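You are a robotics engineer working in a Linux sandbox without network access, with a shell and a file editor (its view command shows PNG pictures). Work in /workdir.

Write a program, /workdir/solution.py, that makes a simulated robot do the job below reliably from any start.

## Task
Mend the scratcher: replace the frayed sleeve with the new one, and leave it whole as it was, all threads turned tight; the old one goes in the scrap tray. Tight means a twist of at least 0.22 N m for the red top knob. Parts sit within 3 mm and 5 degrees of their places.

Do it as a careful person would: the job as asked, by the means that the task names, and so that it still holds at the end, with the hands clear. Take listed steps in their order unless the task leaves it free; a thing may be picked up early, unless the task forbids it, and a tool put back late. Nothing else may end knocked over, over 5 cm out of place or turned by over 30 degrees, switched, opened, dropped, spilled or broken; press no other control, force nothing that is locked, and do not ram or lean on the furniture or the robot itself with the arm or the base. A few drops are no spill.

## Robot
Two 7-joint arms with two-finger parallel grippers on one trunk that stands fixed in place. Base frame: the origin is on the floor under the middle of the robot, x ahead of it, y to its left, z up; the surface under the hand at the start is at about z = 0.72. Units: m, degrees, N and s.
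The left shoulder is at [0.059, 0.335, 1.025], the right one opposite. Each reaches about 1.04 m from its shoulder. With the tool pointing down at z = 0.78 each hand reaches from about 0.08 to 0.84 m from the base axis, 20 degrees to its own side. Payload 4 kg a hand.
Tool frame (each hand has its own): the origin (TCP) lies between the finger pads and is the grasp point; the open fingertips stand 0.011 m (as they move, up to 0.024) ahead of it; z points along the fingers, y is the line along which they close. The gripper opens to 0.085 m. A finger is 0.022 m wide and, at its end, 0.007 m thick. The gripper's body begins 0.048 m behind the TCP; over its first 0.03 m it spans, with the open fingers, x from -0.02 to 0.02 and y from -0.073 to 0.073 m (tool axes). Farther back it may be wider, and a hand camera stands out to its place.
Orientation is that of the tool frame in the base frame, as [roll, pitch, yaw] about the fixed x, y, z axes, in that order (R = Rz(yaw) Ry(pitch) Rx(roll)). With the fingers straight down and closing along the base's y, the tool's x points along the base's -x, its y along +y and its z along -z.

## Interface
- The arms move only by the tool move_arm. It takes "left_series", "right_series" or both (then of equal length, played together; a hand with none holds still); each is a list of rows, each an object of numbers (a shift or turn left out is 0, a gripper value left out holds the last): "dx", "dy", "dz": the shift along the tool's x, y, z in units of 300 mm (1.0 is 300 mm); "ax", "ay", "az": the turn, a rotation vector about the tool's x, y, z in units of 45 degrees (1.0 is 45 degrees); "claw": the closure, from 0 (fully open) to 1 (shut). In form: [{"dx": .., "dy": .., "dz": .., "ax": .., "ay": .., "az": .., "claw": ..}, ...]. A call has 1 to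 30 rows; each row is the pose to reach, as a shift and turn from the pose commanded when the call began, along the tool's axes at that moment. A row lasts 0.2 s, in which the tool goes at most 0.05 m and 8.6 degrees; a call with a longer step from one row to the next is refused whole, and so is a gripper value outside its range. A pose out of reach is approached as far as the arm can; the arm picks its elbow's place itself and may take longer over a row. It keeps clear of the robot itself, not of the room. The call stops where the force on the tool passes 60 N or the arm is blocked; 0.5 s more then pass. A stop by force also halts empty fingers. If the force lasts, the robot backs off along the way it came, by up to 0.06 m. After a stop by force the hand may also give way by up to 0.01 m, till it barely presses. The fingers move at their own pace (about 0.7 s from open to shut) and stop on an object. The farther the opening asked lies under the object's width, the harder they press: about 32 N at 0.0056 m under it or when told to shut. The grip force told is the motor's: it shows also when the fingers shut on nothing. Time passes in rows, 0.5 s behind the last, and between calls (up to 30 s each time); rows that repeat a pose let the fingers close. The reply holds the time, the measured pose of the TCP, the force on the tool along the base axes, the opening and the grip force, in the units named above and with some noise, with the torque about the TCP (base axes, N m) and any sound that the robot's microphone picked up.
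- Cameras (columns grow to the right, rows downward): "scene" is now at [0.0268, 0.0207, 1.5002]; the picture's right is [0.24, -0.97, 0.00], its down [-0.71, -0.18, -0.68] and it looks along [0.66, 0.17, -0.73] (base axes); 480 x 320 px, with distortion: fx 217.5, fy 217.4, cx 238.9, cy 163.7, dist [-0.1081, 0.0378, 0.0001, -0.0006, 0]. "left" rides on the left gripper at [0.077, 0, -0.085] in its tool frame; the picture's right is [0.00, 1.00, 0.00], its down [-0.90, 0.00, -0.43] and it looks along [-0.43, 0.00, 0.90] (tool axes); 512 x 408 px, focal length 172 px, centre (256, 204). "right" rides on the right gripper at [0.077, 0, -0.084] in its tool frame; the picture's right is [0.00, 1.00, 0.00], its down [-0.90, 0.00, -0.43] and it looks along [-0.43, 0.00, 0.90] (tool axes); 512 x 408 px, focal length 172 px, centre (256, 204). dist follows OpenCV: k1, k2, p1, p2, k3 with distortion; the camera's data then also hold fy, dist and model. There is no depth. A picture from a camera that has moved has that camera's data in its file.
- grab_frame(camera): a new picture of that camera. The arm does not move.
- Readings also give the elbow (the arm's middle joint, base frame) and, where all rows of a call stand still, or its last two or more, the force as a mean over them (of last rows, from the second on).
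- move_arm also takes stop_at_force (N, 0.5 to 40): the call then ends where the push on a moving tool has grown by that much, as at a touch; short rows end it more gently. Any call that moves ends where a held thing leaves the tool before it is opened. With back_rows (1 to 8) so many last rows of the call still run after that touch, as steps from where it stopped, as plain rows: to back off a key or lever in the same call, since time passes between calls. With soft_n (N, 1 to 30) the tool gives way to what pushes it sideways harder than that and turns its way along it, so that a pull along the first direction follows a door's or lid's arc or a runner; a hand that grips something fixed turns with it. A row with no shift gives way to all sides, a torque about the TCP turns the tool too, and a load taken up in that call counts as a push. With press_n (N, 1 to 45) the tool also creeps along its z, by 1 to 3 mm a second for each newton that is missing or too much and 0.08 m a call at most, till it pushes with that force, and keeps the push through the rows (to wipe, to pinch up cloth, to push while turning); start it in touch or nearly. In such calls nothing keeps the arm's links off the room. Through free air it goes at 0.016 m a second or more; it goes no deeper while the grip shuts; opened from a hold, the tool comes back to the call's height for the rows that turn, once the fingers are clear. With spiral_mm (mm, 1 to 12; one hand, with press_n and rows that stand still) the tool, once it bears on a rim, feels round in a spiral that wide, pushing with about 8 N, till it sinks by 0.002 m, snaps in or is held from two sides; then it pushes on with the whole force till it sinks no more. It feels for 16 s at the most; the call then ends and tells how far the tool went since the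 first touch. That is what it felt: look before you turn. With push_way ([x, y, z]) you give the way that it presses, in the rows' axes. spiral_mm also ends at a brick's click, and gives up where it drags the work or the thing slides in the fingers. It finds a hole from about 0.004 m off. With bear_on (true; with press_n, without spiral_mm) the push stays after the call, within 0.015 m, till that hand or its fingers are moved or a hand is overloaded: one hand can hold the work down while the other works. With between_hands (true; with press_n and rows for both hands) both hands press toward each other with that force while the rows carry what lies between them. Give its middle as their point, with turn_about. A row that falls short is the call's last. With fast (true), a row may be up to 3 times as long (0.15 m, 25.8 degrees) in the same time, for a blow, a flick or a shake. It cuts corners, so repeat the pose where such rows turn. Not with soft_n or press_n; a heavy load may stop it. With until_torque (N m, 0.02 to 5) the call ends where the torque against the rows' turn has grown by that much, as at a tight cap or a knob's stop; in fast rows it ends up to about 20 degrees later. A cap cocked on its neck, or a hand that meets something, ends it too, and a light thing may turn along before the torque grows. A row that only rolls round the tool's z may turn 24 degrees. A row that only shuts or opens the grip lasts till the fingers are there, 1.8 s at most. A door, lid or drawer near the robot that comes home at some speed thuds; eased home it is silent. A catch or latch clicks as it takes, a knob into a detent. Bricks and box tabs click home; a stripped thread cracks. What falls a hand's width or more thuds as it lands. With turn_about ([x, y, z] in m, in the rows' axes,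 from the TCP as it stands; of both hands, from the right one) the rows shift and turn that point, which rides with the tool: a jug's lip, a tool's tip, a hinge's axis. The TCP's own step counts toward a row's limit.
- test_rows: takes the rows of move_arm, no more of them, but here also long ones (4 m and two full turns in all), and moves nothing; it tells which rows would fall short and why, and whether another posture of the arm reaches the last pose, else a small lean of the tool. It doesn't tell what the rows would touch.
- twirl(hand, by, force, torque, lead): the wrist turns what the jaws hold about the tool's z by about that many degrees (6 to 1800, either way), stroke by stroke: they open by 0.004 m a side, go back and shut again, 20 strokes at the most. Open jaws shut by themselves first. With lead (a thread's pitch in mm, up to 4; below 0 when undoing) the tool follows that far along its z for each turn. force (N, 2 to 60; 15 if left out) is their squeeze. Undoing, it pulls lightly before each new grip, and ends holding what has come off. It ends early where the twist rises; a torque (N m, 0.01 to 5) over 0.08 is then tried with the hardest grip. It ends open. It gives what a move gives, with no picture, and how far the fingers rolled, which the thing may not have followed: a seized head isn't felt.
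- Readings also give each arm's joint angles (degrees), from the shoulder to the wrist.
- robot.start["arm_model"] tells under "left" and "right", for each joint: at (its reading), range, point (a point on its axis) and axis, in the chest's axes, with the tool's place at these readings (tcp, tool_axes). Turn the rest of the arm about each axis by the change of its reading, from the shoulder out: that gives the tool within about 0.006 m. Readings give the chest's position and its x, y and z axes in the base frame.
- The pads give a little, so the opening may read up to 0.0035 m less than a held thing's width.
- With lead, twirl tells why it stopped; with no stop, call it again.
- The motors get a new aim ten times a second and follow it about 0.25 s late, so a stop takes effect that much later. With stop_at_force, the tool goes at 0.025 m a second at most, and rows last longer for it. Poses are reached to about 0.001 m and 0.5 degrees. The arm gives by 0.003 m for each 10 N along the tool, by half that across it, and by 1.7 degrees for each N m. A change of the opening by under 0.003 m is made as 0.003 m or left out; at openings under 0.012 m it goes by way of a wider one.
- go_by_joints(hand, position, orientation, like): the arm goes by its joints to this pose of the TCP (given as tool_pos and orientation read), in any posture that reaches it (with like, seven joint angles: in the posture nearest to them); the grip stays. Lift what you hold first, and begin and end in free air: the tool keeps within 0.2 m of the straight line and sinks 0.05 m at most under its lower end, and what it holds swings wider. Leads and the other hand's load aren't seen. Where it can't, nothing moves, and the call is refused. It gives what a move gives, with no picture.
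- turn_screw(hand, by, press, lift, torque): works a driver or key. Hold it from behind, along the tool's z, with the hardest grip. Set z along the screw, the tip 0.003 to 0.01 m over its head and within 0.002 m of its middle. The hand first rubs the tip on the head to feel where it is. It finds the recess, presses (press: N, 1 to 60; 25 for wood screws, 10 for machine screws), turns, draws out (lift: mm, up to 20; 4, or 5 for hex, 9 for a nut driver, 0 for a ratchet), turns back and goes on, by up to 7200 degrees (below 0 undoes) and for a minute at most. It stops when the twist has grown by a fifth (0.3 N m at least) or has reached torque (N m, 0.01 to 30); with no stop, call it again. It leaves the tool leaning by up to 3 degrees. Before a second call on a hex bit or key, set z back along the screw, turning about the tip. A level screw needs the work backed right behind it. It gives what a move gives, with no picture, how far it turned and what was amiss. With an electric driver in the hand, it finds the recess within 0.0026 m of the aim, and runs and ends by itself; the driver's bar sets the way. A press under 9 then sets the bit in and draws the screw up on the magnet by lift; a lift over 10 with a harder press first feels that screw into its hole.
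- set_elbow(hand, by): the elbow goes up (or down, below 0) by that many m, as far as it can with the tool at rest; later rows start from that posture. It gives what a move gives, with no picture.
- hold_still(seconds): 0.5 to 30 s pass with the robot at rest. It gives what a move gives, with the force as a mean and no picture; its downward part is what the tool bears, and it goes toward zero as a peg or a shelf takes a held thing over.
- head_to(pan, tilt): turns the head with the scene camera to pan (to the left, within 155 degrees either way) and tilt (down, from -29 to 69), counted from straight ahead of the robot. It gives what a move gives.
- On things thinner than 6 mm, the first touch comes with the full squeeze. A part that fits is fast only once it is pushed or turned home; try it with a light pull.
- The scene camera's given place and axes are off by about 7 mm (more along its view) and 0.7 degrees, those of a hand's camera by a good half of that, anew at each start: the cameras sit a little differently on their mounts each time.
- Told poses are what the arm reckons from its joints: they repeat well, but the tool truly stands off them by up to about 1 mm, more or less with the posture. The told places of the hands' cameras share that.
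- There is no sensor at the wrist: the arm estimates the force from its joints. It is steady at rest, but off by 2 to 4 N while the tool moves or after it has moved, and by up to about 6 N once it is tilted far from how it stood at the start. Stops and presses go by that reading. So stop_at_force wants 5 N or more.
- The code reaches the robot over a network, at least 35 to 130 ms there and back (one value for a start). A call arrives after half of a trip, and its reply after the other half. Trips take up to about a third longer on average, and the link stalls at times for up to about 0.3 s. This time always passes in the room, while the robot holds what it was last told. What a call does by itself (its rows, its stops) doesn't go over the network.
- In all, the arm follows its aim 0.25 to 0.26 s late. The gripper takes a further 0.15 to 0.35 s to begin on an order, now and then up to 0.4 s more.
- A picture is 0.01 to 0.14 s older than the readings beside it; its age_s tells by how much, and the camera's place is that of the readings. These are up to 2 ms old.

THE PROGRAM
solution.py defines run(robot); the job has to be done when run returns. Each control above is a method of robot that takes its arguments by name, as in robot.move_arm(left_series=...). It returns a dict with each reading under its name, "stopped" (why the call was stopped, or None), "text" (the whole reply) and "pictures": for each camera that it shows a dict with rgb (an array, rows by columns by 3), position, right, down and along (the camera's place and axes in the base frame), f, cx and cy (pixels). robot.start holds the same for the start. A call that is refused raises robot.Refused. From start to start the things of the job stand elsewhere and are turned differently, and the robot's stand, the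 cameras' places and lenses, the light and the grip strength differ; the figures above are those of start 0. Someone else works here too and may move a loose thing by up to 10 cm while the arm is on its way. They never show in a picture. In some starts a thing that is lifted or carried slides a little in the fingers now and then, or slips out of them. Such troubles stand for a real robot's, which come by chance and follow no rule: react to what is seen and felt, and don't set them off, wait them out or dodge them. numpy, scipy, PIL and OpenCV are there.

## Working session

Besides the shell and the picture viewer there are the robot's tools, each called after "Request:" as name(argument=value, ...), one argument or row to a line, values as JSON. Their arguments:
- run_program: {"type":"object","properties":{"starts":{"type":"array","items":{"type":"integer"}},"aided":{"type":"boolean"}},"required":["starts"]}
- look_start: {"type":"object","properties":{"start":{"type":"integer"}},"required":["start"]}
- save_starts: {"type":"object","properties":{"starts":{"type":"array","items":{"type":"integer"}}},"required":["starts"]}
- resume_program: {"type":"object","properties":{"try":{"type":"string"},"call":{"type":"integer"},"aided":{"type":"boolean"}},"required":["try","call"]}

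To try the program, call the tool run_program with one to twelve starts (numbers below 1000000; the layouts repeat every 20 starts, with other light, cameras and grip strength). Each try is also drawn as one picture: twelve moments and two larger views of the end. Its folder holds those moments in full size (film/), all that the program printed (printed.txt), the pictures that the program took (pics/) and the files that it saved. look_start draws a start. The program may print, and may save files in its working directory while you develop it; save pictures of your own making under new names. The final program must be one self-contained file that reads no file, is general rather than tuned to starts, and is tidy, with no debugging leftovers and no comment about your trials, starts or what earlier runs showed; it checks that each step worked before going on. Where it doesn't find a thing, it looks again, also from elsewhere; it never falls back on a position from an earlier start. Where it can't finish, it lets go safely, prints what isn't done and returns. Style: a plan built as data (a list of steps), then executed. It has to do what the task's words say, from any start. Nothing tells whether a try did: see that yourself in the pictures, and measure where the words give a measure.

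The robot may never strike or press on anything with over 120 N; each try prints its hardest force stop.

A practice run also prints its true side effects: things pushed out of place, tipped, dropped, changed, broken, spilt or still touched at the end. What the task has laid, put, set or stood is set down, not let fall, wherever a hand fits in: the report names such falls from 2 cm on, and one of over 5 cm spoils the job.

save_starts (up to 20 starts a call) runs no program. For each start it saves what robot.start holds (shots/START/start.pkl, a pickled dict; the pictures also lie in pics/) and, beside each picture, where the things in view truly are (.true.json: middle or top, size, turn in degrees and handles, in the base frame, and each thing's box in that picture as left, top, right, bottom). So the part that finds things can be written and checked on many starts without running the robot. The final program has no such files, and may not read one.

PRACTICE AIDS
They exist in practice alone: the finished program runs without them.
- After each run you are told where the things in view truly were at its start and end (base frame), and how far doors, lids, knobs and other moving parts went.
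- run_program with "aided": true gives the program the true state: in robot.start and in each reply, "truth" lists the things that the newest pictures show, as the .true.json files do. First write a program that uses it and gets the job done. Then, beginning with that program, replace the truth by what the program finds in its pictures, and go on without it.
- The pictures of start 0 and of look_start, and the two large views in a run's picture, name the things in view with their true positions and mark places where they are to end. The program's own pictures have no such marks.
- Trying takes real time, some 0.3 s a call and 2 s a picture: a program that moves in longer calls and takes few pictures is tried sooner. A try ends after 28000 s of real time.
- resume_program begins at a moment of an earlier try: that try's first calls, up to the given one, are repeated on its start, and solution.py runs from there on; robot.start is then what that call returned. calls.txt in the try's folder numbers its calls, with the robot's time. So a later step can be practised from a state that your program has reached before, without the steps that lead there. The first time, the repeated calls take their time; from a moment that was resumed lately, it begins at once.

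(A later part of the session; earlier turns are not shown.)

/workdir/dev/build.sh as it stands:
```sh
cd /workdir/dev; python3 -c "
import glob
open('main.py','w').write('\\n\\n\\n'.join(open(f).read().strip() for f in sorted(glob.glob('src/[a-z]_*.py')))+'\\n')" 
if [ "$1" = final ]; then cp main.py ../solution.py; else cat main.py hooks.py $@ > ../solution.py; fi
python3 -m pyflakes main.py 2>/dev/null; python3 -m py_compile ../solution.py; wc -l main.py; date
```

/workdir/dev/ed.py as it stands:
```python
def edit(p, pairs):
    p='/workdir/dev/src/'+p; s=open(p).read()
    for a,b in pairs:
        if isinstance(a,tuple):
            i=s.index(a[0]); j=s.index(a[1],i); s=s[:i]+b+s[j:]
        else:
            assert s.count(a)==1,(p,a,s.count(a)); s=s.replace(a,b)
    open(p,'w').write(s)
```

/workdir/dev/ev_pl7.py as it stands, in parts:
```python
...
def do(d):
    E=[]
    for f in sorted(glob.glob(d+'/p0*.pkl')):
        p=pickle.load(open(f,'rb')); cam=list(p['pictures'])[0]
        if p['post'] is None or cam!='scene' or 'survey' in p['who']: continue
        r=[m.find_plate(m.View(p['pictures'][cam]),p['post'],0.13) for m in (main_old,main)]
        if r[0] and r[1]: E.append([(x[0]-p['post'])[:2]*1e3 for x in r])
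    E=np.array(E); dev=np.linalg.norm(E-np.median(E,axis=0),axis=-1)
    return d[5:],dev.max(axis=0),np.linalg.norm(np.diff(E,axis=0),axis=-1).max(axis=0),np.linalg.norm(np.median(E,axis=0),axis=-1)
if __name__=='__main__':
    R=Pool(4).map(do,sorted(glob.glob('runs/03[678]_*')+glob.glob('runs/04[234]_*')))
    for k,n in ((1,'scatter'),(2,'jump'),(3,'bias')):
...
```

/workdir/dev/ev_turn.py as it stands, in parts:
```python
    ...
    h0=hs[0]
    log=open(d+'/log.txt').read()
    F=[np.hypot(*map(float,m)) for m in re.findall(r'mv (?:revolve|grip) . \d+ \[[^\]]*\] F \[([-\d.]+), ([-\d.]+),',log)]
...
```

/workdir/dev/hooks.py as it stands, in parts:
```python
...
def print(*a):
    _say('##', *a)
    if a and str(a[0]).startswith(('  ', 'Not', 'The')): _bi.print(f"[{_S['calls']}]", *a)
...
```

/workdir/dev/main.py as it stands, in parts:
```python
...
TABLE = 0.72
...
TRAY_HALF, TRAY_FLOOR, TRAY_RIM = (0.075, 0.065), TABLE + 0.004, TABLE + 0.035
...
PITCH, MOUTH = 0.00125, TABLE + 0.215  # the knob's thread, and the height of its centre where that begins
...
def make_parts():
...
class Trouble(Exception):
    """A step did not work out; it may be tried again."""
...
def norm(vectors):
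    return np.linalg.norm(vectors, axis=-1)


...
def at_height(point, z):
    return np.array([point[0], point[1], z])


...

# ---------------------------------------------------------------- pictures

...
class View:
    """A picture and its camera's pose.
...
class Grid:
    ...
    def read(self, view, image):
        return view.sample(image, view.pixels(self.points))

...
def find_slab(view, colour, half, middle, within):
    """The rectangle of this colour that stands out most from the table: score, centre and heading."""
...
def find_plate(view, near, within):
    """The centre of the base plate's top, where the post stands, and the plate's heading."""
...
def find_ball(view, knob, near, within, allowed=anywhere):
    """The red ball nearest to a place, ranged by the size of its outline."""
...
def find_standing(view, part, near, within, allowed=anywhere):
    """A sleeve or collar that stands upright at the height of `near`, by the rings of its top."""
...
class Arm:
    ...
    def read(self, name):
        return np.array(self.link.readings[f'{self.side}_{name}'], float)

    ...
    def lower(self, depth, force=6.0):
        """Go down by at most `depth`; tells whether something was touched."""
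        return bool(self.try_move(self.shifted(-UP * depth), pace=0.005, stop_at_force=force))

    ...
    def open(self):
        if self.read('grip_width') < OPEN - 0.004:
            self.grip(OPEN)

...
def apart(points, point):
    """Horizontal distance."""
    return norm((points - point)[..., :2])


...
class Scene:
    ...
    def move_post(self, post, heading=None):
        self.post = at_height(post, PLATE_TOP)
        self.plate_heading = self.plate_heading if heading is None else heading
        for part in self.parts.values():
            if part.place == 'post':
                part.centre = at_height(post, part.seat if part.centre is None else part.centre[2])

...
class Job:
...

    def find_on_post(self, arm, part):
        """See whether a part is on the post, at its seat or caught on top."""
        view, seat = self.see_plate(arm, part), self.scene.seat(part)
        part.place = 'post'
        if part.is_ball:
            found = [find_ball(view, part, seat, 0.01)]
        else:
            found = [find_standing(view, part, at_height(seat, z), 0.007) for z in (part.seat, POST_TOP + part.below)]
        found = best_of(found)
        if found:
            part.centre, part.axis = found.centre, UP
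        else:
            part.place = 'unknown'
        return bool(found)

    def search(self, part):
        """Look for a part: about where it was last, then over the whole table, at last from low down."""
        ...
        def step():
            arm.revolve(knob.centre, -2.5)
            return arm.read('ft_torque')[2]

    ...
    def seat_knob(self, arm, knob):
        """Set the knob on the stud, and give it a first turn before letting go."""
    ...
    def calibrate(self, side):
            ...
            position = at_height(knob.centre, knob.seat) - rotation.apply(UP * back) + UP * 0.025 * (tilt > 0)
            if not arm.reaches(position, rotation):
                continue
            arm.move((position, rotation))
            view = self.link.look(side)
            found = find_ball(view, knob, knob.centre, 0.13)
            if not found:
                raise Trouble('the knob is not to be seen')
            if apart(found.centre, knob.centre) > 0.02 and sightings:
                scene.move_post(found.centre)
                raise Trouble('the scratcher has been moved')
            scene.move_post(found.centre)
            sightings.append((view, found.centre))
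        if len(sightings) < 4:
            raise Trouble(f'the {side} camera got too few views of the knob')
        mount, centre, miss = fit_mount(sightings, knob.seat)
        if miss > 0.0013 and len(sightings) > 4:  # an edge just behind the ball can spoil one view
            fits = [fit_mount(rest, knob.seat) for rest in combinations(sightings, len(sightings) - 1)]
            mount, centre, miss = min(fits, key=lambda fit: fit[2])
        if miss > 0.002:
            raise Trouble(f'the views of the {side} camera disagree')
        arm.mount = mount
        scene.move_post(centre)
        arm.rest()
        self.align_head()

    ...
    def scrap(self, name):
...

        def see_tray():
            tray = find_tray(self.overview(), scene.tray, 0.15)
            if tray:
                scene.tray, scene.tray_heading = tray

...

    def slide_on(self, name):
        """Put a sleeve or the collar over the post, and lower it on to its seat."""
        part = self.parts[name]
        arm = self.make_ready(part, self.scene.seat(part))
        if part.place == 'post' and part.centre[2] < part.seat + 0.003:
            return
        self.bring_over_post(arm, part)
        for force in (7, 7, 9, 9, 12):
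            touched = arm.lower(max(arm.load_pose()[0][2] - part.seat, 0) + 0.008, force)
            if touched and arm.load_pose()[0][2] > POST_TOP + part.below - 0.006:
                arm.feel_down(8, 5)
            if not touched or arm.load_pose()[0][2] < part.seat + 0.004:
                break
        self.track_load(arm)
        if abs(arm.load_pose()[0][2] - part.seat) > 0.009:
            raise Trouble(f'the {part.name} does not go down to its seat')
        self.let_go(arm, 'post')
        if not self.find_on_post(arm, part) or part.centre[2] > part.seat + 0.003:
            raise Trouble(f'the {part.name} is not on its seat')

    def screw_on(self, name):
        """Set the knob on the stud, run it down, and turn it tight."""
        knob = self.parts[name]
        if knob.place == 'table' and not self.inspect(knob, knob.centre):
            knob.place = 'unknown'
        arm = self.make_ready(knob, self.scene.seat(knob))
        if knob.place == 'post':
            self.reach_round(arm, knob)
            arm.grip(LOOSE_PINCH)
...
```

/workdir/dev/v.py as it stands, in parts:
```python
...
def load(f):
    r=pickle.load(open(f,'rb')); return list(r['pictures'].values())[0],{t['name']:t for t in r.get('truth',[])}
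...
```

View /workdir/pics/a.png

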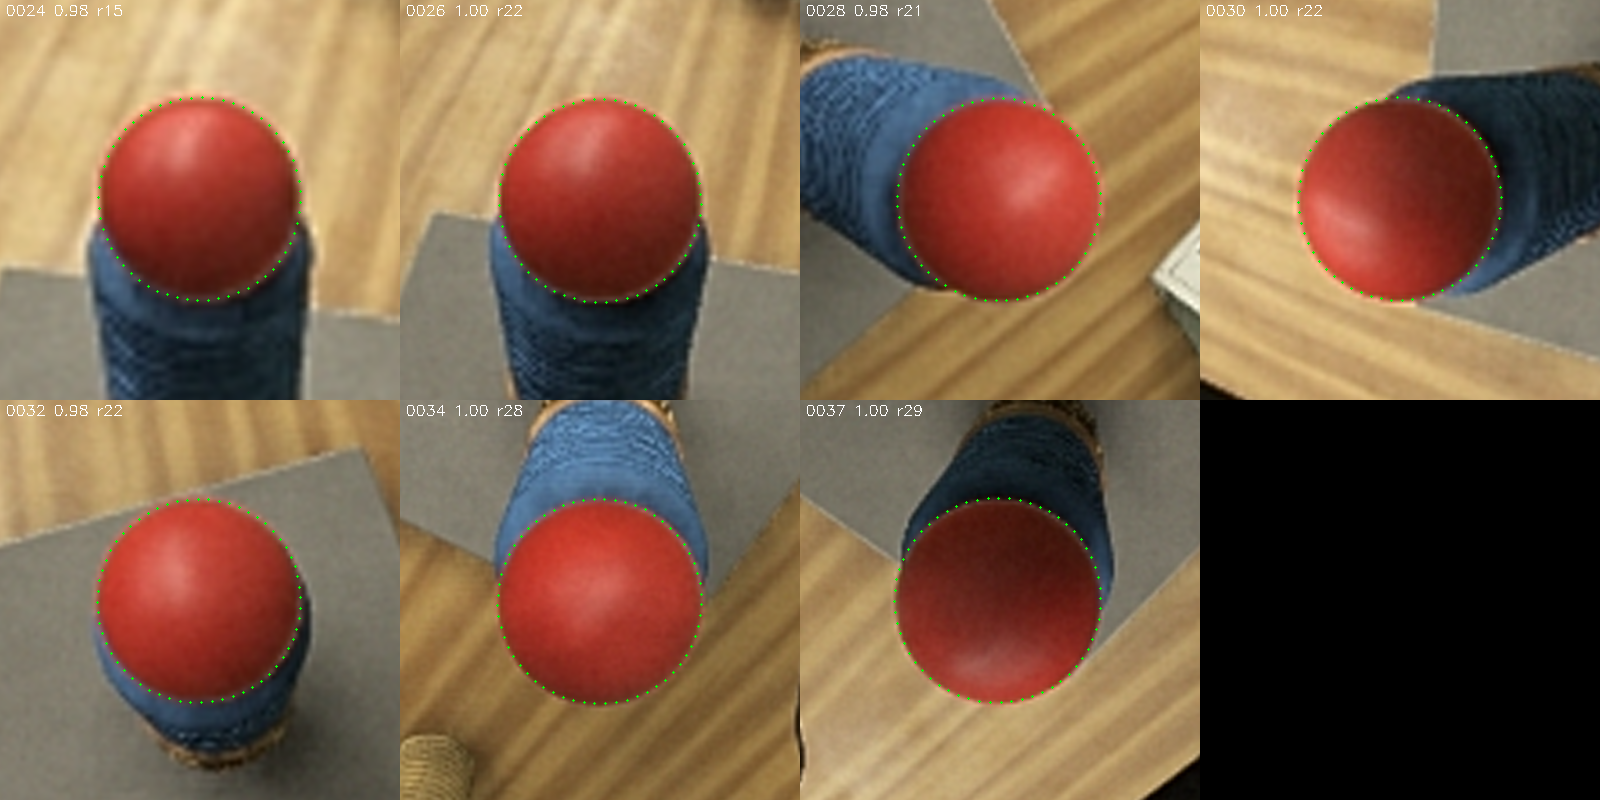

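```bash
cd /workdir; python3 - <<'E'
exec(open('dev/ed.py').read())
edit('e_job.py',[('''            if apart(found.centre, knob.centre) > 0.02 and sightings:
                scene.move_post(found.centre)
                raise Trouble('the scratcher has been moved')
''',''),
('if miss > 0.0013 and len(sightings) > 4:','if 0.0013 < miss < 0.004 and len(sightings) > 4:'),
("""raise Trouble(f'the views of the {side} camera disagree')""","""raise Trouble(f'the views of the {side} camera disagree: the scratcher may have been moved')""")])
E
sh dev/build.sh
cat > dev/ev_marg.py <<'E'
import sys,pickle,glob,re
sys.path.insert(0,'dev')
from main import *
from multiprocessing import Pool
def do(d):
    R=[]
    for f in sorted(glob.glob(d+'/p0*.pkl')):
        p=pickle.load(open(f,'rb')); cam=list(p['pictures'])[0]; w=p['who']; c=int(f[-8:-4]); tag=f'{d[5:]}:{c}'
        if p['post'] is None: continue
        if cam=='scene':
            if 'survey' in w or 'see_tray' in w:
                v=View(p['pictures'][cam]); R.append(('tray score',find_slab(v,'green',TRAY_HALF,np.array([.55,.2,TABLE+.017]),.6)[0],tag))
            continue
        P=make_parts()
        if 'find_on_post' in w and 'slide_on' in w and 'search' not in w:
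            v=View(p['pictures'][cam],p['mount']); pl=find_plate(v,p['post'],0.12)
            name=[k for k in ('new','collar','blue') if p['parts'][k][0]=='post'][-1]; part=P[name]; part.place='post'
            if pl:
                s=find_standing(v,part,at_height(pl[0],part.seat),0.007)
                R.append((f'on post {name} score',s.score if s else 0,tag))
                if s: R+= [(f'on post {name} from plate',apart(s.centre,pl[0])*1e3,tag),(f'on post {name} from stud',apart(s.centre,p['post'])*1e3,tag)]
        elif w[-5:-1].count('track') and w[w.index('track')-1]=='screw_on':
            v=View(p['pictures'][cam],p['mount']); s=find_ball(v,P['knob'],at_height(p['post'],P['knob'].seat),0.012)
            R.append(('final knob z',(s.centre[2]-P['knob'].seat)*1e3,tag))
    t=open(d+'/log.txt').read()
    for m in re.finditer(r'\[(\d+) \d+s\]  mv seat_knob.*\n.*mv lower.*\n.*\n.*see load red knob \w+ change \([^)]*\) err \[ *[-\d.]+ +[-\d.]+ +([\d.]+) *\]',t):
        R.append(('mouth z',(float(m[2])-MOUTH)*1e3,f'{d[5:]}:{m[1]}'))
    for m in re.finditer(r'see calib \d+ \(([-\d. ]+)\)',t):
        R.append(('mount',norm(np.array(m[1].split(),float)),d[5:]))
    return R
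if __name__=='__main__':
    R=sum(Pool(4).map(do,sorted(glob.glob('runs/03[678]_*')+glob.glob('runs/04[2345]_*'))),[])
    for k in sorted({r[0] for r in R}):
        S=sorted([r for r in R if r[0]==k],key=lambda r:r[1])
        print(k,len(S),np.round(np.percentile([r[1] for r in S],[0,2,10,50,90,98,100]),2),S[0][2],S[-1][2])
E
python3 dev/ev_marg.py
```

```text
1804 main.py
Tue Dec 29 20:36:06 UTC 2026
final knob z 65 [-1.93 -1.29 -0.86 -0.13  0.5   1.14  1.29] 044_start152:397 037_start122:316
mount 145 [ 0.87  1.32  2.21  5.03  8.56 10.98 15.29] 037_start123 038_start137
mouth z 45 [-1.1  -0.92 -0.6   1.7   4.36  4.94  5.2 ] 038_start135:241 036_start107:249
on post blue from plate 67 [0.47 0.59 0.83 1.58 2.79 4.07 4.39] 044_start126:260 044_start113:343
on post blue from stud 67 [0.17 0.19 0.36 0.72 1.44 5.71 7.05] 038_start143:221 044_start113:341
on post blue score 67 [0.55 0.66 0.68 0.74 0.79 0.81 0.81] 044_start113:343 038_start140:224
on post collar from plate 65 [0.21 0.57 0.82 1.73 2.68 3.33 4.37] 037_start120:204 045_start144:202
on post collar from stud 65 [0.09 0.1  0.31 0.9  1.57 2.75 3.98] 037_start122:205 044_start113:244
on post collar score 65 [0.33 0.34 0.39 0.43 0.46 0.48 0.48] 037_start129:190 043_start139:244
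on post new from plate 65 [0.06 0.1  0.49 1.33 1.92 2.37 2.95] 036_start107:172 045_start144:178
on post new from stud 65 [0.1  0.15 0.22 0.79 1.64 2.45 2.47] 038_start139:200 044_start113:204
on post new score 65 [0.44 0.45 0.48 0.55 0.6  0.62 0.62] 043_start139:220 036_start107:172
tray score 268 [0.54 0.55 0.61 0.85 0.93 0.94 0.95] 045_start199:190 042_start132:41
```

```bash
cd /workdir; python3 - <<'E'
import re,glob,numpy as np
seat={'new sleeve':.781,'wooden collar':.827,'blue sleeve':.873}
rows=[];mouth=[]
for d in sorted(glob.glob('runs/03[678]_*')+glob.glob('runs/04[2345]_*')):
    L=open(d+'/log.txt').read().split('\n'); step=''
    for i,l in enumerate(L):
        if '] ## ' in l and '##  ' not in l: step=l.split('## ')[1]
        m=re.search(r'see load (\w+ \w+) (\w+) change \(([^)]*)\) err \[ *[-\d.]+ +[-\d.]+ +([\d.]+) *\]',l)
        if m and step.startswith(('put on','put the collar','put the blue')) and ('mv lower' in L[i-1] or 'feel_down' in L[i-1]) and 'let_go' in ''.join(L[i+1:i+3]) and 'see plate' in ''.join(L[i+1:i+6]):
            rows.append(((float(m[4])-seat[m[1]])*1e3,m[1],'feel' if 'feel_down' in L[i-1] else 'touch' if 'stopped' in L[i-1] else 'NOT',m[3],d[5:],l.split()[0]))
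        if m and m[1]=='red knob' and step.startswith('screw') and 'mv grip' in L[i+1] and 'revolve' in L[i+2]+L[i+3]: mouth.append((float(m[4])-.935)*1e3)
for k in ('touch','feel','NOT'):
    S=sorted(r for r in rows if r[2]==k); print(k,len(S),np.round(np.percentile([r[0] for r in S],[0,2,10,50,90,98,100]),1) if S else '')
for r in rows:
    if r[2]=='NOT' or abs(r[0])>3: print(r)
print('mouth',np.round(np.sort(mouth),1))
E
```

```text
touch 136 [-6.5 -5.8 -1.9 -0.7  0.1  0.6  0.9]
feel 0 
NOT 1 [-3.8 -3.8 -3.8 -3.8 -3.8 -3.8 -3.8]
(-3.0000000000000027, 'wooden collar', 'touch', '0.5 0.6 -0.2', '036_start114', '[195')
(-5.799999999999916, 'wooden collar', 'touch', '0.2 -0.2 -5.9', '036_start119', '[216')
(-3.8000000000000256, 'new sleeve', 'touch', '1.4 4.3 -3.0', '037_start120', '[175')
(-4.899999999999904, 'wooden collar', 'touch', '0.0 -0.1 -4.9', '037_start121', '[196')
(-4.0000000000000036, 'wooden collar', 'touch', '-0.0 0.0 -0.0', '037_start129', '[186')
(-5.799999999999916, 'wooden collar', 'touch', '0.5 0.5 -5.7', '038_start138', '[204')
(-3.7999999999999146, 'wooden collar', 'NOT', '0.1 0.1 0.0', '038_start139', '[242')
(-5.899999999999905, 'wooden collar', 'touch', '0.2 0.5 -5.8', '038_start142', '[193')
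(-6.000000000000005, 'wooden collar', 'touch', '0.2 0.6 -5.7', '045_start126', '[202')
(-6.49999999999995, 'wooden collar', 'touch', '0.0 0.5 -5.8', '045_start147', '[202')
(-3.4000000000000696, 'new sleeve', 'touch', '0.2 -0.3 -0.1', '045_start151', '[180')
(-3.8000000000000256, 'blue sleeve', 'touch', '-0.2 0.1 0.0', '045_start151', '[253')
mouth [-1.5 -1.4 -1.2 -1.2 -1.1 -1.1 -1.  -1.  -0.9 -0.9 -0.8 -0.8 -0.8 -0.7
 -0.7 -0.6 -0.6 -0.6 -0.6 -0.6 -0.6 -0.6 -0.6 -0.5 -0.5 -0.5 -0.4 -0.4
 -0.4 -0.3 -0.3 -0.3 -0.3 -0.3 -0.2 -0.1 -0.1 -0.1  0.   0.1  0.2  1.7
  1.8  2.1  2.2  2.2]
```

```bash
cd /workdir; wc -l dev/src/*; cat dev/build.sh; cat dev/src/e_job.py | sed -n 1,420p
```

```text
  144 dev/src/a_head.py
  459 dev/src/b_vision.py
  251 dev/src/c_arm.py
  255 dev/src/d_scene.py
  695 dev/src/e_job.py
 1804 total
cd /workdir/dev; python3 -c "
import glob
open('main.py','w').write('\\n\\n\\n'.join(open(f).read().strip() for f in sorted(glob.glob('src/[a-z]_*.py')))+'\\n')" 
if [ "$1" = final ]; then cp main.py ../solution.py; else cat main.py hooks.py $@ > ../solution.py; fi
python3 -m pyflakes main.py 2>/dev/null; python3 -m py_compile ../solution.py; wc -l main.py; date
# ---------------------------------------------------------------- the job

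class Job:
    """The steps of the plan, and the looking and handling that they are made of."""

    def __init__(self, robot):
        self.link = Link(robot)
        self.arms = {side: Arm(self.link, side) for side in ('left', 'right')}
        self.scene = Scene(list(self.arms.values()))
        self.parts = self.scene.parts
        self.head_error = np.zeros(3)

    def use(self, arm):
        """Send the other arm to rest."""
        for other in self.arms.values():
            if other is not arm:
                other.rest()
        return arm

    def nearest_arm(self, point):
        return self.use(min(self.arms.values(), key=lambda arm: arm.distance(point) + 0.08 * arm.resting))

    # -- looking

    def overview(self):
        """A picture from the head camera, corrected for its mounting error."""
        view = self.link.look('scene')
        view.eye -= self.head_error
        return view

    def align_head(self):
        """Correct the head camera by the scratcher, whose place a hand camera has just measured."""
        plate = find_plate(self.overview(), self.scene.post, 0.06)
        if plate:
            self.head_error += plate[0] - self.scene.post

    def post_has_moved(self):
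        """Check the scratcher's place with the head camera."""
        plate = find_plate(self.overview(), self.scene.post, 0.13)
        if plate and apart(plate[0], self.scene.post) > 0.02:
            self.scene.move_post(*plate)
            return True
        return False

    def see_plate(self, arm, part):
        """Look at the scratcher with the empty hand, turned as it will be when it brings the part."""
        scene = self.scene
        for back in (0.11, 0.11, 0.16, 0.13):
            seat = scene.seat(part)
            position, rotation = grasp(part, seat, scene.heading_for(arm, part, seat), scene.tilt_for(arm, part))
            arm.travel(at_height(position - rotation.apply(UP) * back, HIGH - 0.02), rotation)
            view = arm.look()
            plate = find_plate(view, scene.post, 0.12)
            if not plate:
                self.post_has_moved()
                continue
            scene.move_post(*plate)
            if apart(plate[0], seat) < 0.015:
                return view
        raise Trouble('the scratcher is not to be seen')

    def see_post(self, arm, part):
        """Measure the post by its plate, which is near enough to feel for it, then closely by its stud."""
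        for height in (0.025, 0.04, 0.015):
            self.see_plate(arm, part)
            arm.move((at_height(self.scene.post, STUD_TOP + height), arm.aim[1]))
            stud = find_stud(arm.look(), self.scene.post)
            if stud:
                self.scene.move_post(stud.centre)
                break
        self.align_head()

    def sight(self, view, part, near, within):
        """A part, lying as it is thought to, that is no farther than this from a place."""
        if part.is_ball:
            found = find_ball(view, part, near, within, self.possible(part))
            if found and part.place != 'post' and abs(found.centre[2] - near[2]) < 0.02:
                found.centre = view.on_level(found.centre, near[2])
            return found
        return find_standing(view, part, near, within, self.possible(part))

    def track(self, arm, part, required=True):
        """Measure a part anew with the hand camera; tells how far it is from where it was thought."""
        view, before, scene = arm.look(), part.centre, self.scene
        found = self.sight(view, part, before, 0.012)
        if not found or found.score < 0.3:
            plate = part.place == 'post' and find_plate(view, scene.post, 0.12)
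            near, within = (at_height(plate[0], before[2]), 0.012) if plate else (before, 0.12)
            found = best_of([found, self.sight(view, part, near, within)]) if plate or part.place != 'post' else found
        if found:
            part.centre, part.axis = found.centre, found.axis * np.sign(found.axis @ part.axis)
            if part.place == 'post':
                scene.move_post(found.centre)
        elif required:
            part.place = 'unknown'
            raise Trouble(f'the {part.name} is not where it was')
        return norm(part.centre - before)

    @staticmethod
    def track_load(arm):
        """Measure how the part sits in the fingers; tells whether that could be seen."""
        part, view = arm.load, arm.look()
        centre, axis = arm.load_pose()
        if part.is_ball:
            found = find_ball(view, part, centre, 0.02)
        else:
            found = best_of(find_held(view, part, centre - UP * sunk, axis, arm.pose()[1]) for sunk in (0, 0.025))
            if found and norm(found.axis - axis) > (0.06 if part.is_thin else 0.02):
                axis = found.axis
        if found:
            ray = unit(centre - view.eye)
            farther = (found.centre - centre) @ ray  # too unsure to tell of a small slide
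            arm.note_load(part, found.centre - ray * farther * (abs(farther) < 0.003), axis)
        return bool(found)

    def possible(self, part, refuted=()):
        """A test of whether the part can be at a place: over the table, and where nothing else is."""
        scene = self.scene
        taken = [other.centre for other in scene.loose(part)] + list(refuted)
        if part.place != 'post':
            taken.append(scene.post)

        def allowed(points):
            good = (scene.on_map(scene.inland, points) > 0) & (scene.on_map(scene.clutter, points) > 0)
            for point in taken:
                good = good & (apart(points, point) > 0.028)
            return good
        return allowed if part.place != 'post' else anywhere

    def view_from_above(self, arm, part, point, ahead=0.03, aside=0.0, lowest=HIGH):
        """A picture straight down, with `point` so far ahead and aside, from as low as is safe."""
        heading = arm.heading(point, min(arm.easy_swing(point), 60))
        rotation = attitude(heading, 25)
        position = point - level(heading) * ahead - level(heading + 90) * aside - rotation.apply(CAMERA)
        position = arm.reachable(at_height(position, HIGH), rotation)[0]
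        z = next((z for z in np.arange(lowest, TRANSIT, 0.03) if arm.reaches(at_height(position, z), rotation)
                  and self.scene.room([(at_height(position, z), rotation)], part) > 0.03), TRANSIT)
        arm.travel(at_height(position, z), rotation, slack=0.1)
        return arm.look()

    def spot(self, view, part, near, within, refuted=()):
        """The best sighting of a part, standing or lying, on the table or on the plate."""
        scene, allowed = self.scene, self.possible(part, refuted)
        if part.is_ball:
            return find_ball(view, part, at_height(near, TABLE + 0.03), within,
                             lambda centre: allowed(centre) and abs(centre[2] - scene.ground(centre) - 0.02) < 0.03)
        found = []
        for ground in (TABLE, PLATE_TOP) if scene.plate_gap(near) < within else (TABLE,):
            def there(points, on_plate=ground > TABLE):
                return allowed(points) & ((scene.plate_gap(points) == 0) == on_plate)
            found.append(find_standing(view, part, at_height(near, ground + part.below), within, there))
            if not part.is_thin:
                found.append(find_lying(view, part, at_height(near, ground + part.radius), within, there))
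        return best_of(found)

    def inspect(self, part, near):
        """Look closely from above at how a part lies; tells whether it is there."""
        arm = self.nearest_arm(near)
        if part.is_ball:
            views = [self.view_from_above(arm, part, near, *offset, TABLE + 0.1)
                     for offset in ((0.11, 0), (0.02, 0.11), (0.02, -0.11), (-0.045, 0))]
            found = knob_pose(views, part, near)
            if found and found.centre[2] - self.scene.ground(found.centre) < 0.019 and found.axis[2] > 0:
                found.axis = UP
            if found:
                found.centre[2] = self.scene.ground(found.centre) + min(part.depth(found.axis), 0.0235)
        else:
            view = self.view_from_above(arm, part, near, lowest=TABLE + 0.14)
            found = self.spot(view, part, near, 0.05)
            if found and part.is_thin:
                found = fit_leaning(view, part, found.centre)
        if found:
            part.place, part.centre, part.axis = 'table', found.centre, found.axis * np.sign(
                1 if part.is_ball else found.axis[2] + 1e-9)
        return bool(found)

    def find_on_post(self, arm, part):
        """See whether a part is on the post, at its seat or caught on top."""
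        view, seat = self.see_plate(arm, part), self.scene.seat(part)
        part.place = 'post'
        if part.is_ball:
            found = [find_ball(view, part, seat, 0.01)]
        else:
            found = [find_standing(view, part, at_height(seat, z), 0.007) for z in (part.seat, POST_TOP + part.below)]
        found = best_of(found)
        if found:
            part.centre, part.axis = found.centre, UP
        else:
            part.place = 'unknown'
        return bool(found)

    def search(self, part):
        """Look for a part: about where it was last, then over the whole table, at last from low down."""
        scene, last = self.scene, part.centre
        if last is not None and apart(last, scene.post) < 0.025 and self.find_on_post(self.nearest_arm(last), part):
            return
        rounds = [((0.68, 0.42), (-0.35, 0.0, 0.35), HIGH),
                  ((0.78, 0.58, 0.38), (-0.5, -0.25, 0.0, 0.25, 0.5), TABLE + 0.18),
                  ((0.85, 0.7, 0.5, 0.33), (-0.55, -0.37, -0.12, 0.12, 0.37, 0.55), TABLE + 0.14)]
        for xs, ys, lowest in rounds:
            stations, refuted = [np.array([x, y, TABLE]) for y in ys for x in xs], []
            if last is not None:
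                stations = sorted([last] + stations, key=lambda station: apart(station, last))
            for station in stations:
                view = self.view_from_above(self.nearest_arm(station), part, station, 0.08, lowest=lowest)
                for _ in range(2):
                    found = self.spot(view, part, station, 0.33, refuted)
                    if not found:
                        break
                    if self.inspect(part, found.centre):
                        return
                    refuted.append(found.centre)
            if last is not None and self.find_on_post(self.nearest_arm(scene.post), part):
                return
        raise Lost(f'the {part.name} is nowhere to be seen')

    # -- handling

    def reach_round(self, arm, part):
        """Bring the open fingers round a standing part, looking at it again at each stage."""
        scene = self.scene
        arm.open()
        for _ in range(5):
            heading, tilt = scene.heading_for(arm, part, part.centre), scene.tilt_for(arm, part)
            for stage, slack in enumerate((0.02, 0.012, 0.012, 0.008)):
                end = grasp(part, part.centre, heading, tilt)
                pose = (*way_in(*end), end)[stage]
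                if stage == 0:
                    arm.travel(*pose)
                elif norm(pose[0] - arm.aim[0]) > 0.025:
                    arm.creep(pose)
                else:
                    continue
                moved = self.track(arm, part, required=pose is not end)
                if moved > slack:
                    break
            else:
                if moved > (0.0008 if part.is_ball else 0.002):
                    arm.creep(grasp(part, part.centre, heading, tilt))
                return
        raise Trouble(f'the {part.name} does not stay in its place')

    @staticmethod
    def close_on(arm, part):
        """Close the fingers, which centres the part between them, and check that it is there."""
        width = arm.grip(2 * part.radius - 0.009)
        if abs(width - 2 * part.radius) > 0.005:
            raise Trouble(f'the fingers missed the {part.name}')
        arm.note_load(part, part.centre, part.axis)
        arm.load_centre[1] = arm.load_axis[1] = 0.0
        arm.load_axis = unit(arm.load_axis)

    def lift_off_post(self, arm):
        """Draw the held part up till it is clear of the stud, if it is round the post."""
        for _ in range(3):
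            centre, axis = arm.load_pose()
            rise = STUD_TOP + 0.012 + arm.load.depth(axis) - centre[2]
            if rise < 0.004 or apart(centre, self.scene.post) > 0.03:
                return
            arm.creep(arm.shifted(UP * rise))
            if not self.track_load(arm):
                arm.try_move(arm.shifted(UP * 0.02), pace=0.01)

    def carry(self, arm, centre, rotation, berth=0.0):
        """Bring the held part over a place, keeping as low as the things on the way allow."""
        self.lift_off_post(arm)
        start = arm.aim
        end = at_height(arm.placing(centre, rotation)[0], start[0][2]), rotation
        line = [start] + arm.between(start, end, 0.025)
        heights = self.scene.carrying_heights(arm, line, berth)
        poses = [start]
        for step in range(len(line) - 1):
            z = max(heights[step:step + 2])
            if abs(z - poses[-1][0][2]) > 0.01:
                poses.append((at_height(line[step][0], z), line[step][1]))
            poses.append((at_height(line[step + 1][0], z), line[step + 1][1]))
        arm.move(*poses[1:], pace=0.028)

    def hover(self, arm, centre):
        """Bring the held part over a place, turned as it is best set down."""
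        tilt = settling(arm.load, arm.load_axis)[1]
        heading, _ = self.scene.approach(arm, arm.load, centre, tilt)
        self.carry(arm, centre, attitude(facing(arm.aim[1]) if heading is None else heading, tilt))

    def let_go(self, arm, place):
        part, arm.load = arm.load, None
        part.place, (part.centre, part.axis) = place, arm.load_pose()
        arm.open()
        arm.move(arm.reachable(*way_in(*arm.aim)[-1]), pace=0.02)

    def set_down(self, arm, centre):
        """Lower the held part till it rests at a place, let go, and see how it stays."""
        part, ground = arm.load, self.scene.ground(centre)
        self.hover(arm, centre)
        self.track_load(arm)
        self.hover(arm, centre)
        resting, excess = ground + part.depth(arm.load_pose()[1]), []
        for _ in range(3):
            touched = arm.lower(arm.load_pose()[0][2] - resting + 0.025)
            excess.append(arm.load_pose()[0][2] - resting)
            if not touched or excess[-1] < 0.005:
                break
            self.track_load(arm)
        if excess[-1] > 0.02:
            self.scene.block(centre)
            raise Trouble(f'something is in the way under the {part.name}')
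        self.let_go(arm, 'table')
        if part.stands and abs(excess[0]) < 0.005:
            part.centre, part.axis = at_height(part.centre, ground + part.below), UP
            self.track(arm, part)
        elif not self.inspect(part, part.centre):
            part.place = 'unknown'

    def right_up(self, part, taker):
        """Take a fallen or awkwardly placed part from above, and set it down better."""
        ways = [(*way, arm) for arm in self.arms.values() for way in self.scene.ways_to_right(arm, part)]
        if not ways:
            raise Trouble(f'no hand gets at the {part.name}')
        _, offset, rotation, part.axis, arm = min(ways, key=lambda way: way[0])
        self.use(arm).open()
        arm.travel(at_height(part.centre + offset, HIGH - 0.02), rotation)
        arm.creep((part.centre + offset + UP * 0.05, rotation))
        if (part.stands or part.is_ball) and self.track(arm, part) > 0.01:
            return
        arm.grip(part.opening)
        part.place = 'unknown'
        if arm.try_move((part.centre + offset, rotation), pace=0.01, stop_at_force=GUARD):
            arm.missed.append((part.centre + offset, rotation))
            arm.creep((part.centre + offset + UP * 0.05, rotation))
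            raise Trouble(f'something keeps the hand from the {part.name}')
        self.close_on(arm, part)
        self.set_down(arm, self.scene.free_spot(arm, part.centre, taker))

    def make_ready(self, part, goal=None, sides=('left', 'right')):
        """See to it that a part stands where an arm can take it, on to `goal`; returns that arm."""
        scene, arms = self.scene, [self.arms[side] for side in sides]
        for _ in range(8):
            if part.place == 'unknown':
                self.search(part)
            stands = part.stands and (part.place == 'post' or scene.plate_gap(part.centre) > 0)
            arm = stands and scene.best_arm(part, [part.centre] + [goal] * (goal is not None), arms)
            if arm:
                return self.use(arm)
            if part.place == 'post':
                break
            self.right_up(part, min(arms, key=lambda each: each.distance(scene.post if goal is None else goal)))
        raise Trouble(f'the {part.name} cannot be got hold of')

    def bring_over_post(self, arm, part):
        """Take a part and hold it upright just above the stud."""
        scene = self.scene
        self.see_post(arm, part)
        self.reach_round(arm, part)
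        self.close_on(arm, part)
        seat = scene.seat(part)
        rotation = attitude(scene.heading_for(arm, part, seat), scene.tilt_for(arm, part))
        self.carry(arm, seat, rotation, berth=0.09)
        if not self.track_load(arm) or lean_of(rotation.apply(arm.load_axis)) > 12:
            raise Trouble(f'the {part.name} has shifted in the fingers')
        arm.move(arm.placing(at_height(seat, STUD_TOP + 0.008 + part.below), arm.upright(rotation)))
        if self.post_has_moved():
            raise Trouble('the scratcher has been moved')

    # -- the knob's thread

    def pinch(self, arm, knob, width):
        """Close the fingers on the knob. Open ones are first centred by sight, lest they drag the scratcher."""
        if arm.read('grip_width') > 0.055:
            found = find_ball(arm.look(), knob, knob.centre, 0.012)
            if found and apart(found.centre, knob.centre) > 0.0015:
                self.scene.move_post(found.centre)
            tilt = round(lean_of(arm.aim[1].apply(-UP)) / SLANT) * SLANT
            pose = grasp(knob, knob.centre, facing(arm.aim[1]), tilt)
            if norm(pose[0] - arm.aim[0]) > 0.0008:
                arm.move(pose)
        if abs(arm.grip(width) - 0.047) > 0.003:
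            raise Trouble('the fingers missed the knob')
        if arm.read('grasp_force') < 10:  # a weak gripper must close farther to keep hold
            arm.grip(width - 0.003)

    @staticmethod
    def rewind(arm, knob, sense, angle):
        """Turn the open hand back, unless it has room to turn this way (+1: anticlockwise) by this angle."""
        if arm.room_to_turn(knob.centre, sense) < angle:
            arm.revolve(knob.centre, -sense * min(arm.room_to_turn(knob.centre, -sense), angle + 2))

    def turn_up(self, arm, knob, most):
        """One anticlockwise stroke, following the knob up its thread; tells the angle and holds on."""
        self.rewind(arm, knob, 1, most)
        self.pinch(arm, knob, HARD_PINCH)
        angle = min(most, arm.room_to_turn(knob.centre, 1))
        rise = np.clip(MOUTH - knob.centre[2], 0, angle / 360 * PITCH)
        if angle < 20 or arm.revolve(knob.centre, angle, rise):
            raise Trouble('the hand cannot turn the knob')
        knob.centre = knob.centre + UP * rise
        return angle

    def pull_off(self, arm, knob):
        """Pull lightly at the knob; tells whether it came off its thread."""
        self.close_on(arm, knob)
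        seated = arm.aim
        if arm.try_move(arm.shifted(UP * 0.016), pace=0.003, stop_at_force=7):
            arm.load, knob.place = None, 'post'
            arm.move(seated)
        return knob.place == 'hand'

    def turn_down(self, arm, knob, width, most, **options):
        """One clockwise stroke, following the knob down its thread."""
        self.pinch(arm, knob, width)
        angle = min(most, arm.room_to_turn(knob.centre, -1))
        drop = np.clip(knob.centre[2] - knob.seat, 0, angle / 360 * PITCH)
        if angle < 20 or arm.revolve(knob.centre, -angle, -drop, **options):
            raise Trouble('the hand cannot turn the knob')
        knob.centre = knob.centre - UP * drop
        arm.grip(LOOSE_PINCH)

    def tighten(self, arm, knob):
        """Turn on in small steps with the hardest grip; tells whether the knob bore enough twist.

        The arm's own friction is read with open fingers, before and after, and taken off.
```

```bash
cd /workdir; sed -n 420,700p dev/src/e_job.py
```

```text
        The arm's own friction is read with open fingers, before and after, and taken off.
        """
        def step():
            arm.revolve(knob.centre, -2.5)
            return arm.read('ft_torque')[2]

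        self.rewind(arm, knob, -1, 80)
        steps = int(np.clip(arm.room_to_turn(knob.centre, -1) / 2.5 - 10, 8, 20))
        idle = np.mean([step() for _ in range(5)])
        self.pinch(arm, knob, HARD_PINCH)
        torques = [step() for _ in range(5)]
        while np.mean(torques[-5:]) - idle < 1.75 * TIGHT and len(torques) < steps:
            torques.append(step())
        arm.grip(LOOSE_PINCH)
        idle = max(idle, np.mean([step() for _ in range(5)]))
        return np.convolve(torques, np.ones(5) / 5, 'valid').max() - idle > 1.5 * TIGHT

    @staticmethod
    def unwind(arm, centre):
        """Turn the open hand back to its easy heading."""
        if lean_of(arm.aim[1].apply(-UP)) < 5:
            arm.revolve(centre, arm.sign * (arm.swing(*arm.aim) - arm.easy_swing(centre)))

    def seat_knob(self, arm, knob):
        """Set the knob on the stud, and give it a first turn before letting go."""
        self.bring_over_post(arm, knob)
        arm.revolve(arm.load_pose()[0], arm.room_to_turn(arm.load_pose()[0], 1) / 2)
        arm.move(arm.placing(at_height(self.scene.post, arm.load_pose()[0][2]), arm.aim[1]))
        arm.lower(0.03, 5.0)
        for _ in range(3):
            self.track_load(arm)
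            if abs(arm.load_pose()[0][2] - MOUTH) < 0.0022:
                break
            arm.feel_down(6, 4)
        else:
            raise Trouble('the knob does not find the stud')
        knob.place, knob.centre, arm.load = 'post', at_height(arm.load_pose()[0], MOUTH), None
        self.turn_down(arm, knob, HARD_PINCH, 360, press_n=4, push_way=arm.aim[1].inv().apply(-UP).tolist())

    # -- the steps of the plan

    def survey(self):
        """Find the scratcher and the tray with the head camera, and map the table."""
        self.stand_clear()
        for pan, tilt in ((0, 52), (20, 48), (-20, 48), (0, 40), (0, 64)):
            self.link.call('head_to', pan=pan, tilt=tilt)
            view = self.overview()
            plate = find_plate(view, np.array([0.55, 0.0]), 0.45)
            tray = find_tray(view, np.array([0.55, 0.2]), 0.6)
            if plate and tray:
                self.scene.move_post(*plate)
                self.scene.tray, self.scene.tray_heading = tray
                self.scene.draw_map(view)
                return
        raise Trouble('the scratcher or the scrap tray is not to be seen')

    def calibrate(self, side):
        """Work out a hand camera's mounting error from several views of the knob."""
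        arm, knob, scene = self.use(self.arms[side]), self.parts['knob'], self.scene
        views = [(0, 60, 0, 0.17), (0, 65, 0, 0.075), (-25, 35, -75, 0.07), (-25, 35, 75, 0.07), (-25, 45, 0, 0.07)]
        if scene.tilt_for(arm, knob) == 0:
            views += [(85, 0, 0, 0.048), (-85, 0, 0, 0.048)]
        sightings = []
        for change, tilt, roll, back in views:
            swing = arm.easy_swing(knob.centre) * (tilt > 0) + change
            rotation = attitude(arm.heading(knob.centre, swing), tilt, roll)
            position = at_height(knob.centre, knob.seat) - rotation.apply(UP * back) + UP * 0.025 * (tilt > 0)
            if not arm.reaches(position, rotation):
                continue
            arm.move((position, rotation))
            view = self.link.look(side)
            found = find_ball(view, knob, knob.centre, 0.13)
            if not found:
                raise Trouble('the knob is not to be seen')
            scene.move_post(found.centre)
            sightings.append((view, found.centre))
        if len(sightings) < 4:
            raise Trouble(f'the {side} camera got too few views of the knob')
        mount, centre, miss = fit_mount(sightings, knob.seat)
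        if 0.0013 < miss < 0.004 and len(sightings) > 4:  # an edge just behind the ball can spoil one view
            fits = [fit_mount(rest, knob.seat) for rest in combinations(sightings, len(sightings) - 1)]
            mount, centre, miss = min(fits, key=lambda fit: fit[2])
        if miss > 0.002:
            raise Trouble(f'the views of the {side} camera disagree: the scratcher may have been moved')
        arm.mount = mount
        scene.move_post(centre)
        arm.rest()
        self.align_head()

    def locate(self, name):
        self.search(self.parts[name])

    def unscrew(self, name):
        """Unscrew the knob and stand it on the table.

        A loose knob that is let go catches in the thread's mouth until it is turned in a little. So
        near the end a light pull comes before each new grip, and a raised knob is first turned in.
        """
        knob = self.parts[name]
        arm = self.make_ready(knob)
        if knob.place != 'post':
            return
        self.reach_round(arm, knob)
        arm.grip(LOOSE_PINCH)
        if knob.centre[2] > knob.seat + 0.004:
            self.rewind(arm, knob, -1, 110)
            self.turn_down(arm, knob, LIGHT_PINCH, 110)
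        left = (MOUTH - knob.centre[2]) / PITCH * 360
        while left > -720:
            left -= self.turn_up(arm, knob, max(left + 120, 180))
            if left < 360 and self.pull_off(arm, knob):
                self.set_down(arm, self.scene.free_spot(arm, self.scene.post))
                return
            arm.grip(LOOSE_PINCH)
        raise Trouble('the knob does not come off')

    def put_aside(self, name):
        """Draw a part off the post and stand it on the table."""
        part = self.parts[name]
        arm = self.make_ready(part)
        if part.place == 'post':
            self.reach_round(arm, part)
            self.close_on(arm, part)
            self.set_down(arm, self.scene.free_spot(arm, self.scene.post))
            self.make_ready(part)

    def scrap(self, name):
        """Draw a part off the post and set it down in the tray."""
        part, scene = self.parts[name], self.scene

        def see_tray():
            tray = find_tray(self.overview(), scene.tray, 0.15)
            if tray:
                scene.tray, scene.tray_heading = tray

        def in_tray():
            see_tray()
            return box_gap(part.centre, scene.tray, scene.tray_heading, np.subtract(TRAY_HALF, 0.018)) == 0

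        if part.place == 'unknown':
            self.search(part)
        if not in_tray():
            arm = self.make_ready(part, scene.tray + UP * part.below,
                                  [min(self.arms.values(), key=lambda each: each.distance(scene.tray)).side])
            self.reach_round(arm, part)
            self.close_on(arm, part)
            self.hover(arm, scene.tray + UP * part.below)
            see_tray()
            self.set_down(arm, scene.tray + UP * part.below)
            if part.place == 'unknown' or not in_tray():
                raise Trouble(f'the {part.name} is not in the tray')
        part.place = 'tray'

    def slide_on(self, name):
        """Put a sleeve or the collar over the post, and lower it on to its seat."""
        part = self.parts[name]
        arm = self.make_ready(part, self.scene.seat(part))
        if part.place == 'post' and part.centre[2] < part.seat + 0.003:
            return
        self.bring_over_post(arm, part)
        for force in (7, 7, 9, 9, 12):
            touched = arm.lower(max(arm.load_pose()[0][2] - part.seat, 0) + 0.008, force)
            if touched and arm.load_pose()[0][2] > POST_TOP + part.below - 0.006:
                arm.feel_down(8, 5)
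            if not touched or arm.load_pose()[0][2] < part.seat + 0.004:
                break
        self.track_load(arm)
        if abs(arm.load_pose()[0][2] - part.seat) > 0.009:
            raise Trouble(f'the {part.name} does not go down to its seat')
        self.let_go(arm, 'post')
        if not self.find_on_post(arm, part) or part.centre[2] > part.seat + 0.003:
            raise Trouble(f'the {part.name} is not on its seat')

    def screw_on(self, name):
        """Set the knob on the stud, run it down, and turn it tight."""
        knob = self.parts[name]
        if knob.place == 'table' and not self.inspect(knob, knob.centre):
            knob.place = 'unknown'
        arm = self.make_ready(knob, self.scene.seat(knob))
        if knob.place == 'post':
            self.reach_round(arm, knob)
            arm.grip(LOOSE_PINCH)
        else:
            self.seat_knob(arm, knob)
        while knob.centre[2] > knob.seat + 0.1 * PITCH:
            angle = (knob.centre[2] - knob.seat) / PITCH * 360
            self.rewind(arm, knob, -1, angle)
            self.turn_down(arm, knob, LIGHT_PINCH, angle)
        for _ in range(8):
            tight = self.tighten(arm, knob)
            if tight:
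                break
            self.rewind(arm, knob, -1, 150)
            self.turn_down(arm, knob, LIGHT_PINCH, 150)
        self.unwind(arm, knob.centre)
        arm.open()
        arm.move(way_in(*arm.aim)[-1])
        self.track(arm, knob)
        if knob.centre[2] > knob.seat + 0.003:
            self.unscrew(name)
            raise Trouble('the knob did not run down its thread')
        if not tight:
            raise Trouble('the knob is not tight yet')

    def stand_clear(self):
        for arm in self.arms.values():
            arm.rest()

    def recover(self, in_place):
        """Put down what is held, take the hands out of the things and see where the scratcher is.

        A held part is taken to a free place, or else lowered where it is.
        """
        for arm in self.arms.values():
            if arm.load and in_place:
                arm.lower(arm.aim[0][2] - TABLE)
                self.let_go(arm, 'unknown')
            elif arm.load:
                self.set_down(arm, self.scene.free_spot(arm, arm.load_pose()[0]))
            if not arm.resting:
                arm.open()
                if arm.aim[0][2] < HIGH - 0.025:
                    arm.creep(arm.reachable(at_height(arm.aim[0], HIGH - 0.02), arm.aim[1]))
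        if self.scene.post is not None:
            self.post_has_moved()


PLAN = [
    ('find the scratcher and the tray', Job.survey, ()),
    ('calibrate the left camera', Job.calibrate, ('left',)),
    ('calibrate the right camera', Job.calibrate, ('right',)),
    ('map the table with the corrected head camera', Job.survey, ()),
    ('find the new sleeve', Job.locate, ('new',)),
    ('unscrew the knob', Job.unscrew, ('knob',)),
    ('take off the blue sleeve', Job.put_aside, ('blue',)),
    ('take off the collar', Job.put_aside, ('collar',)),
    ('put the frayed sleeve in the scrap tray', Job.scrap, ('frayed',)),
    ('put on the new sleeve', Job.slide_on, ('new',)),
    ('put the collar back', Job.slide_on, ('collar',)),
    ('put the blue sleeve back', Job.slide_on, ('blue',)),
    ('screw the knob on tight', Job.screw_on, ('knob',)),
    ('take the hands away', Job.stand_clear, ()),
]
TRIES = 10
SETBACKS = Trouble, ValueError, IndexError  # the last two come of a picture in which a fit finds nothing


def attempt(job, action, arguments):
    """Do one step, trying again after trouble; tells whether it got done."""
    for _ in range(TRIES):
        try:
            action(job, *arguments)
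            return True
        except Lost as loss:
            print(f'  {loss}')
            return False
        except SETBACKS as setback:
            print(f'  {setback}')
        for count in range(5):
            try:
                job.recover(in_place=count > 2)
                break
            except SETBACKS as setback:
                print(f'  {setback}')
    return False


def run(robot):
    job = Job(robot)
    for number, (title, action, arguments) in enumerate(PLAN):
        print(title)
        if not attempt(job, action, arguments):
            attempt(job, Job.stand_clear, ())
            print('Not done: ' + '; '.join(step[0] for step in PLAN[number:]) + '.')
            return
    print('The scratcher is mended.')
```

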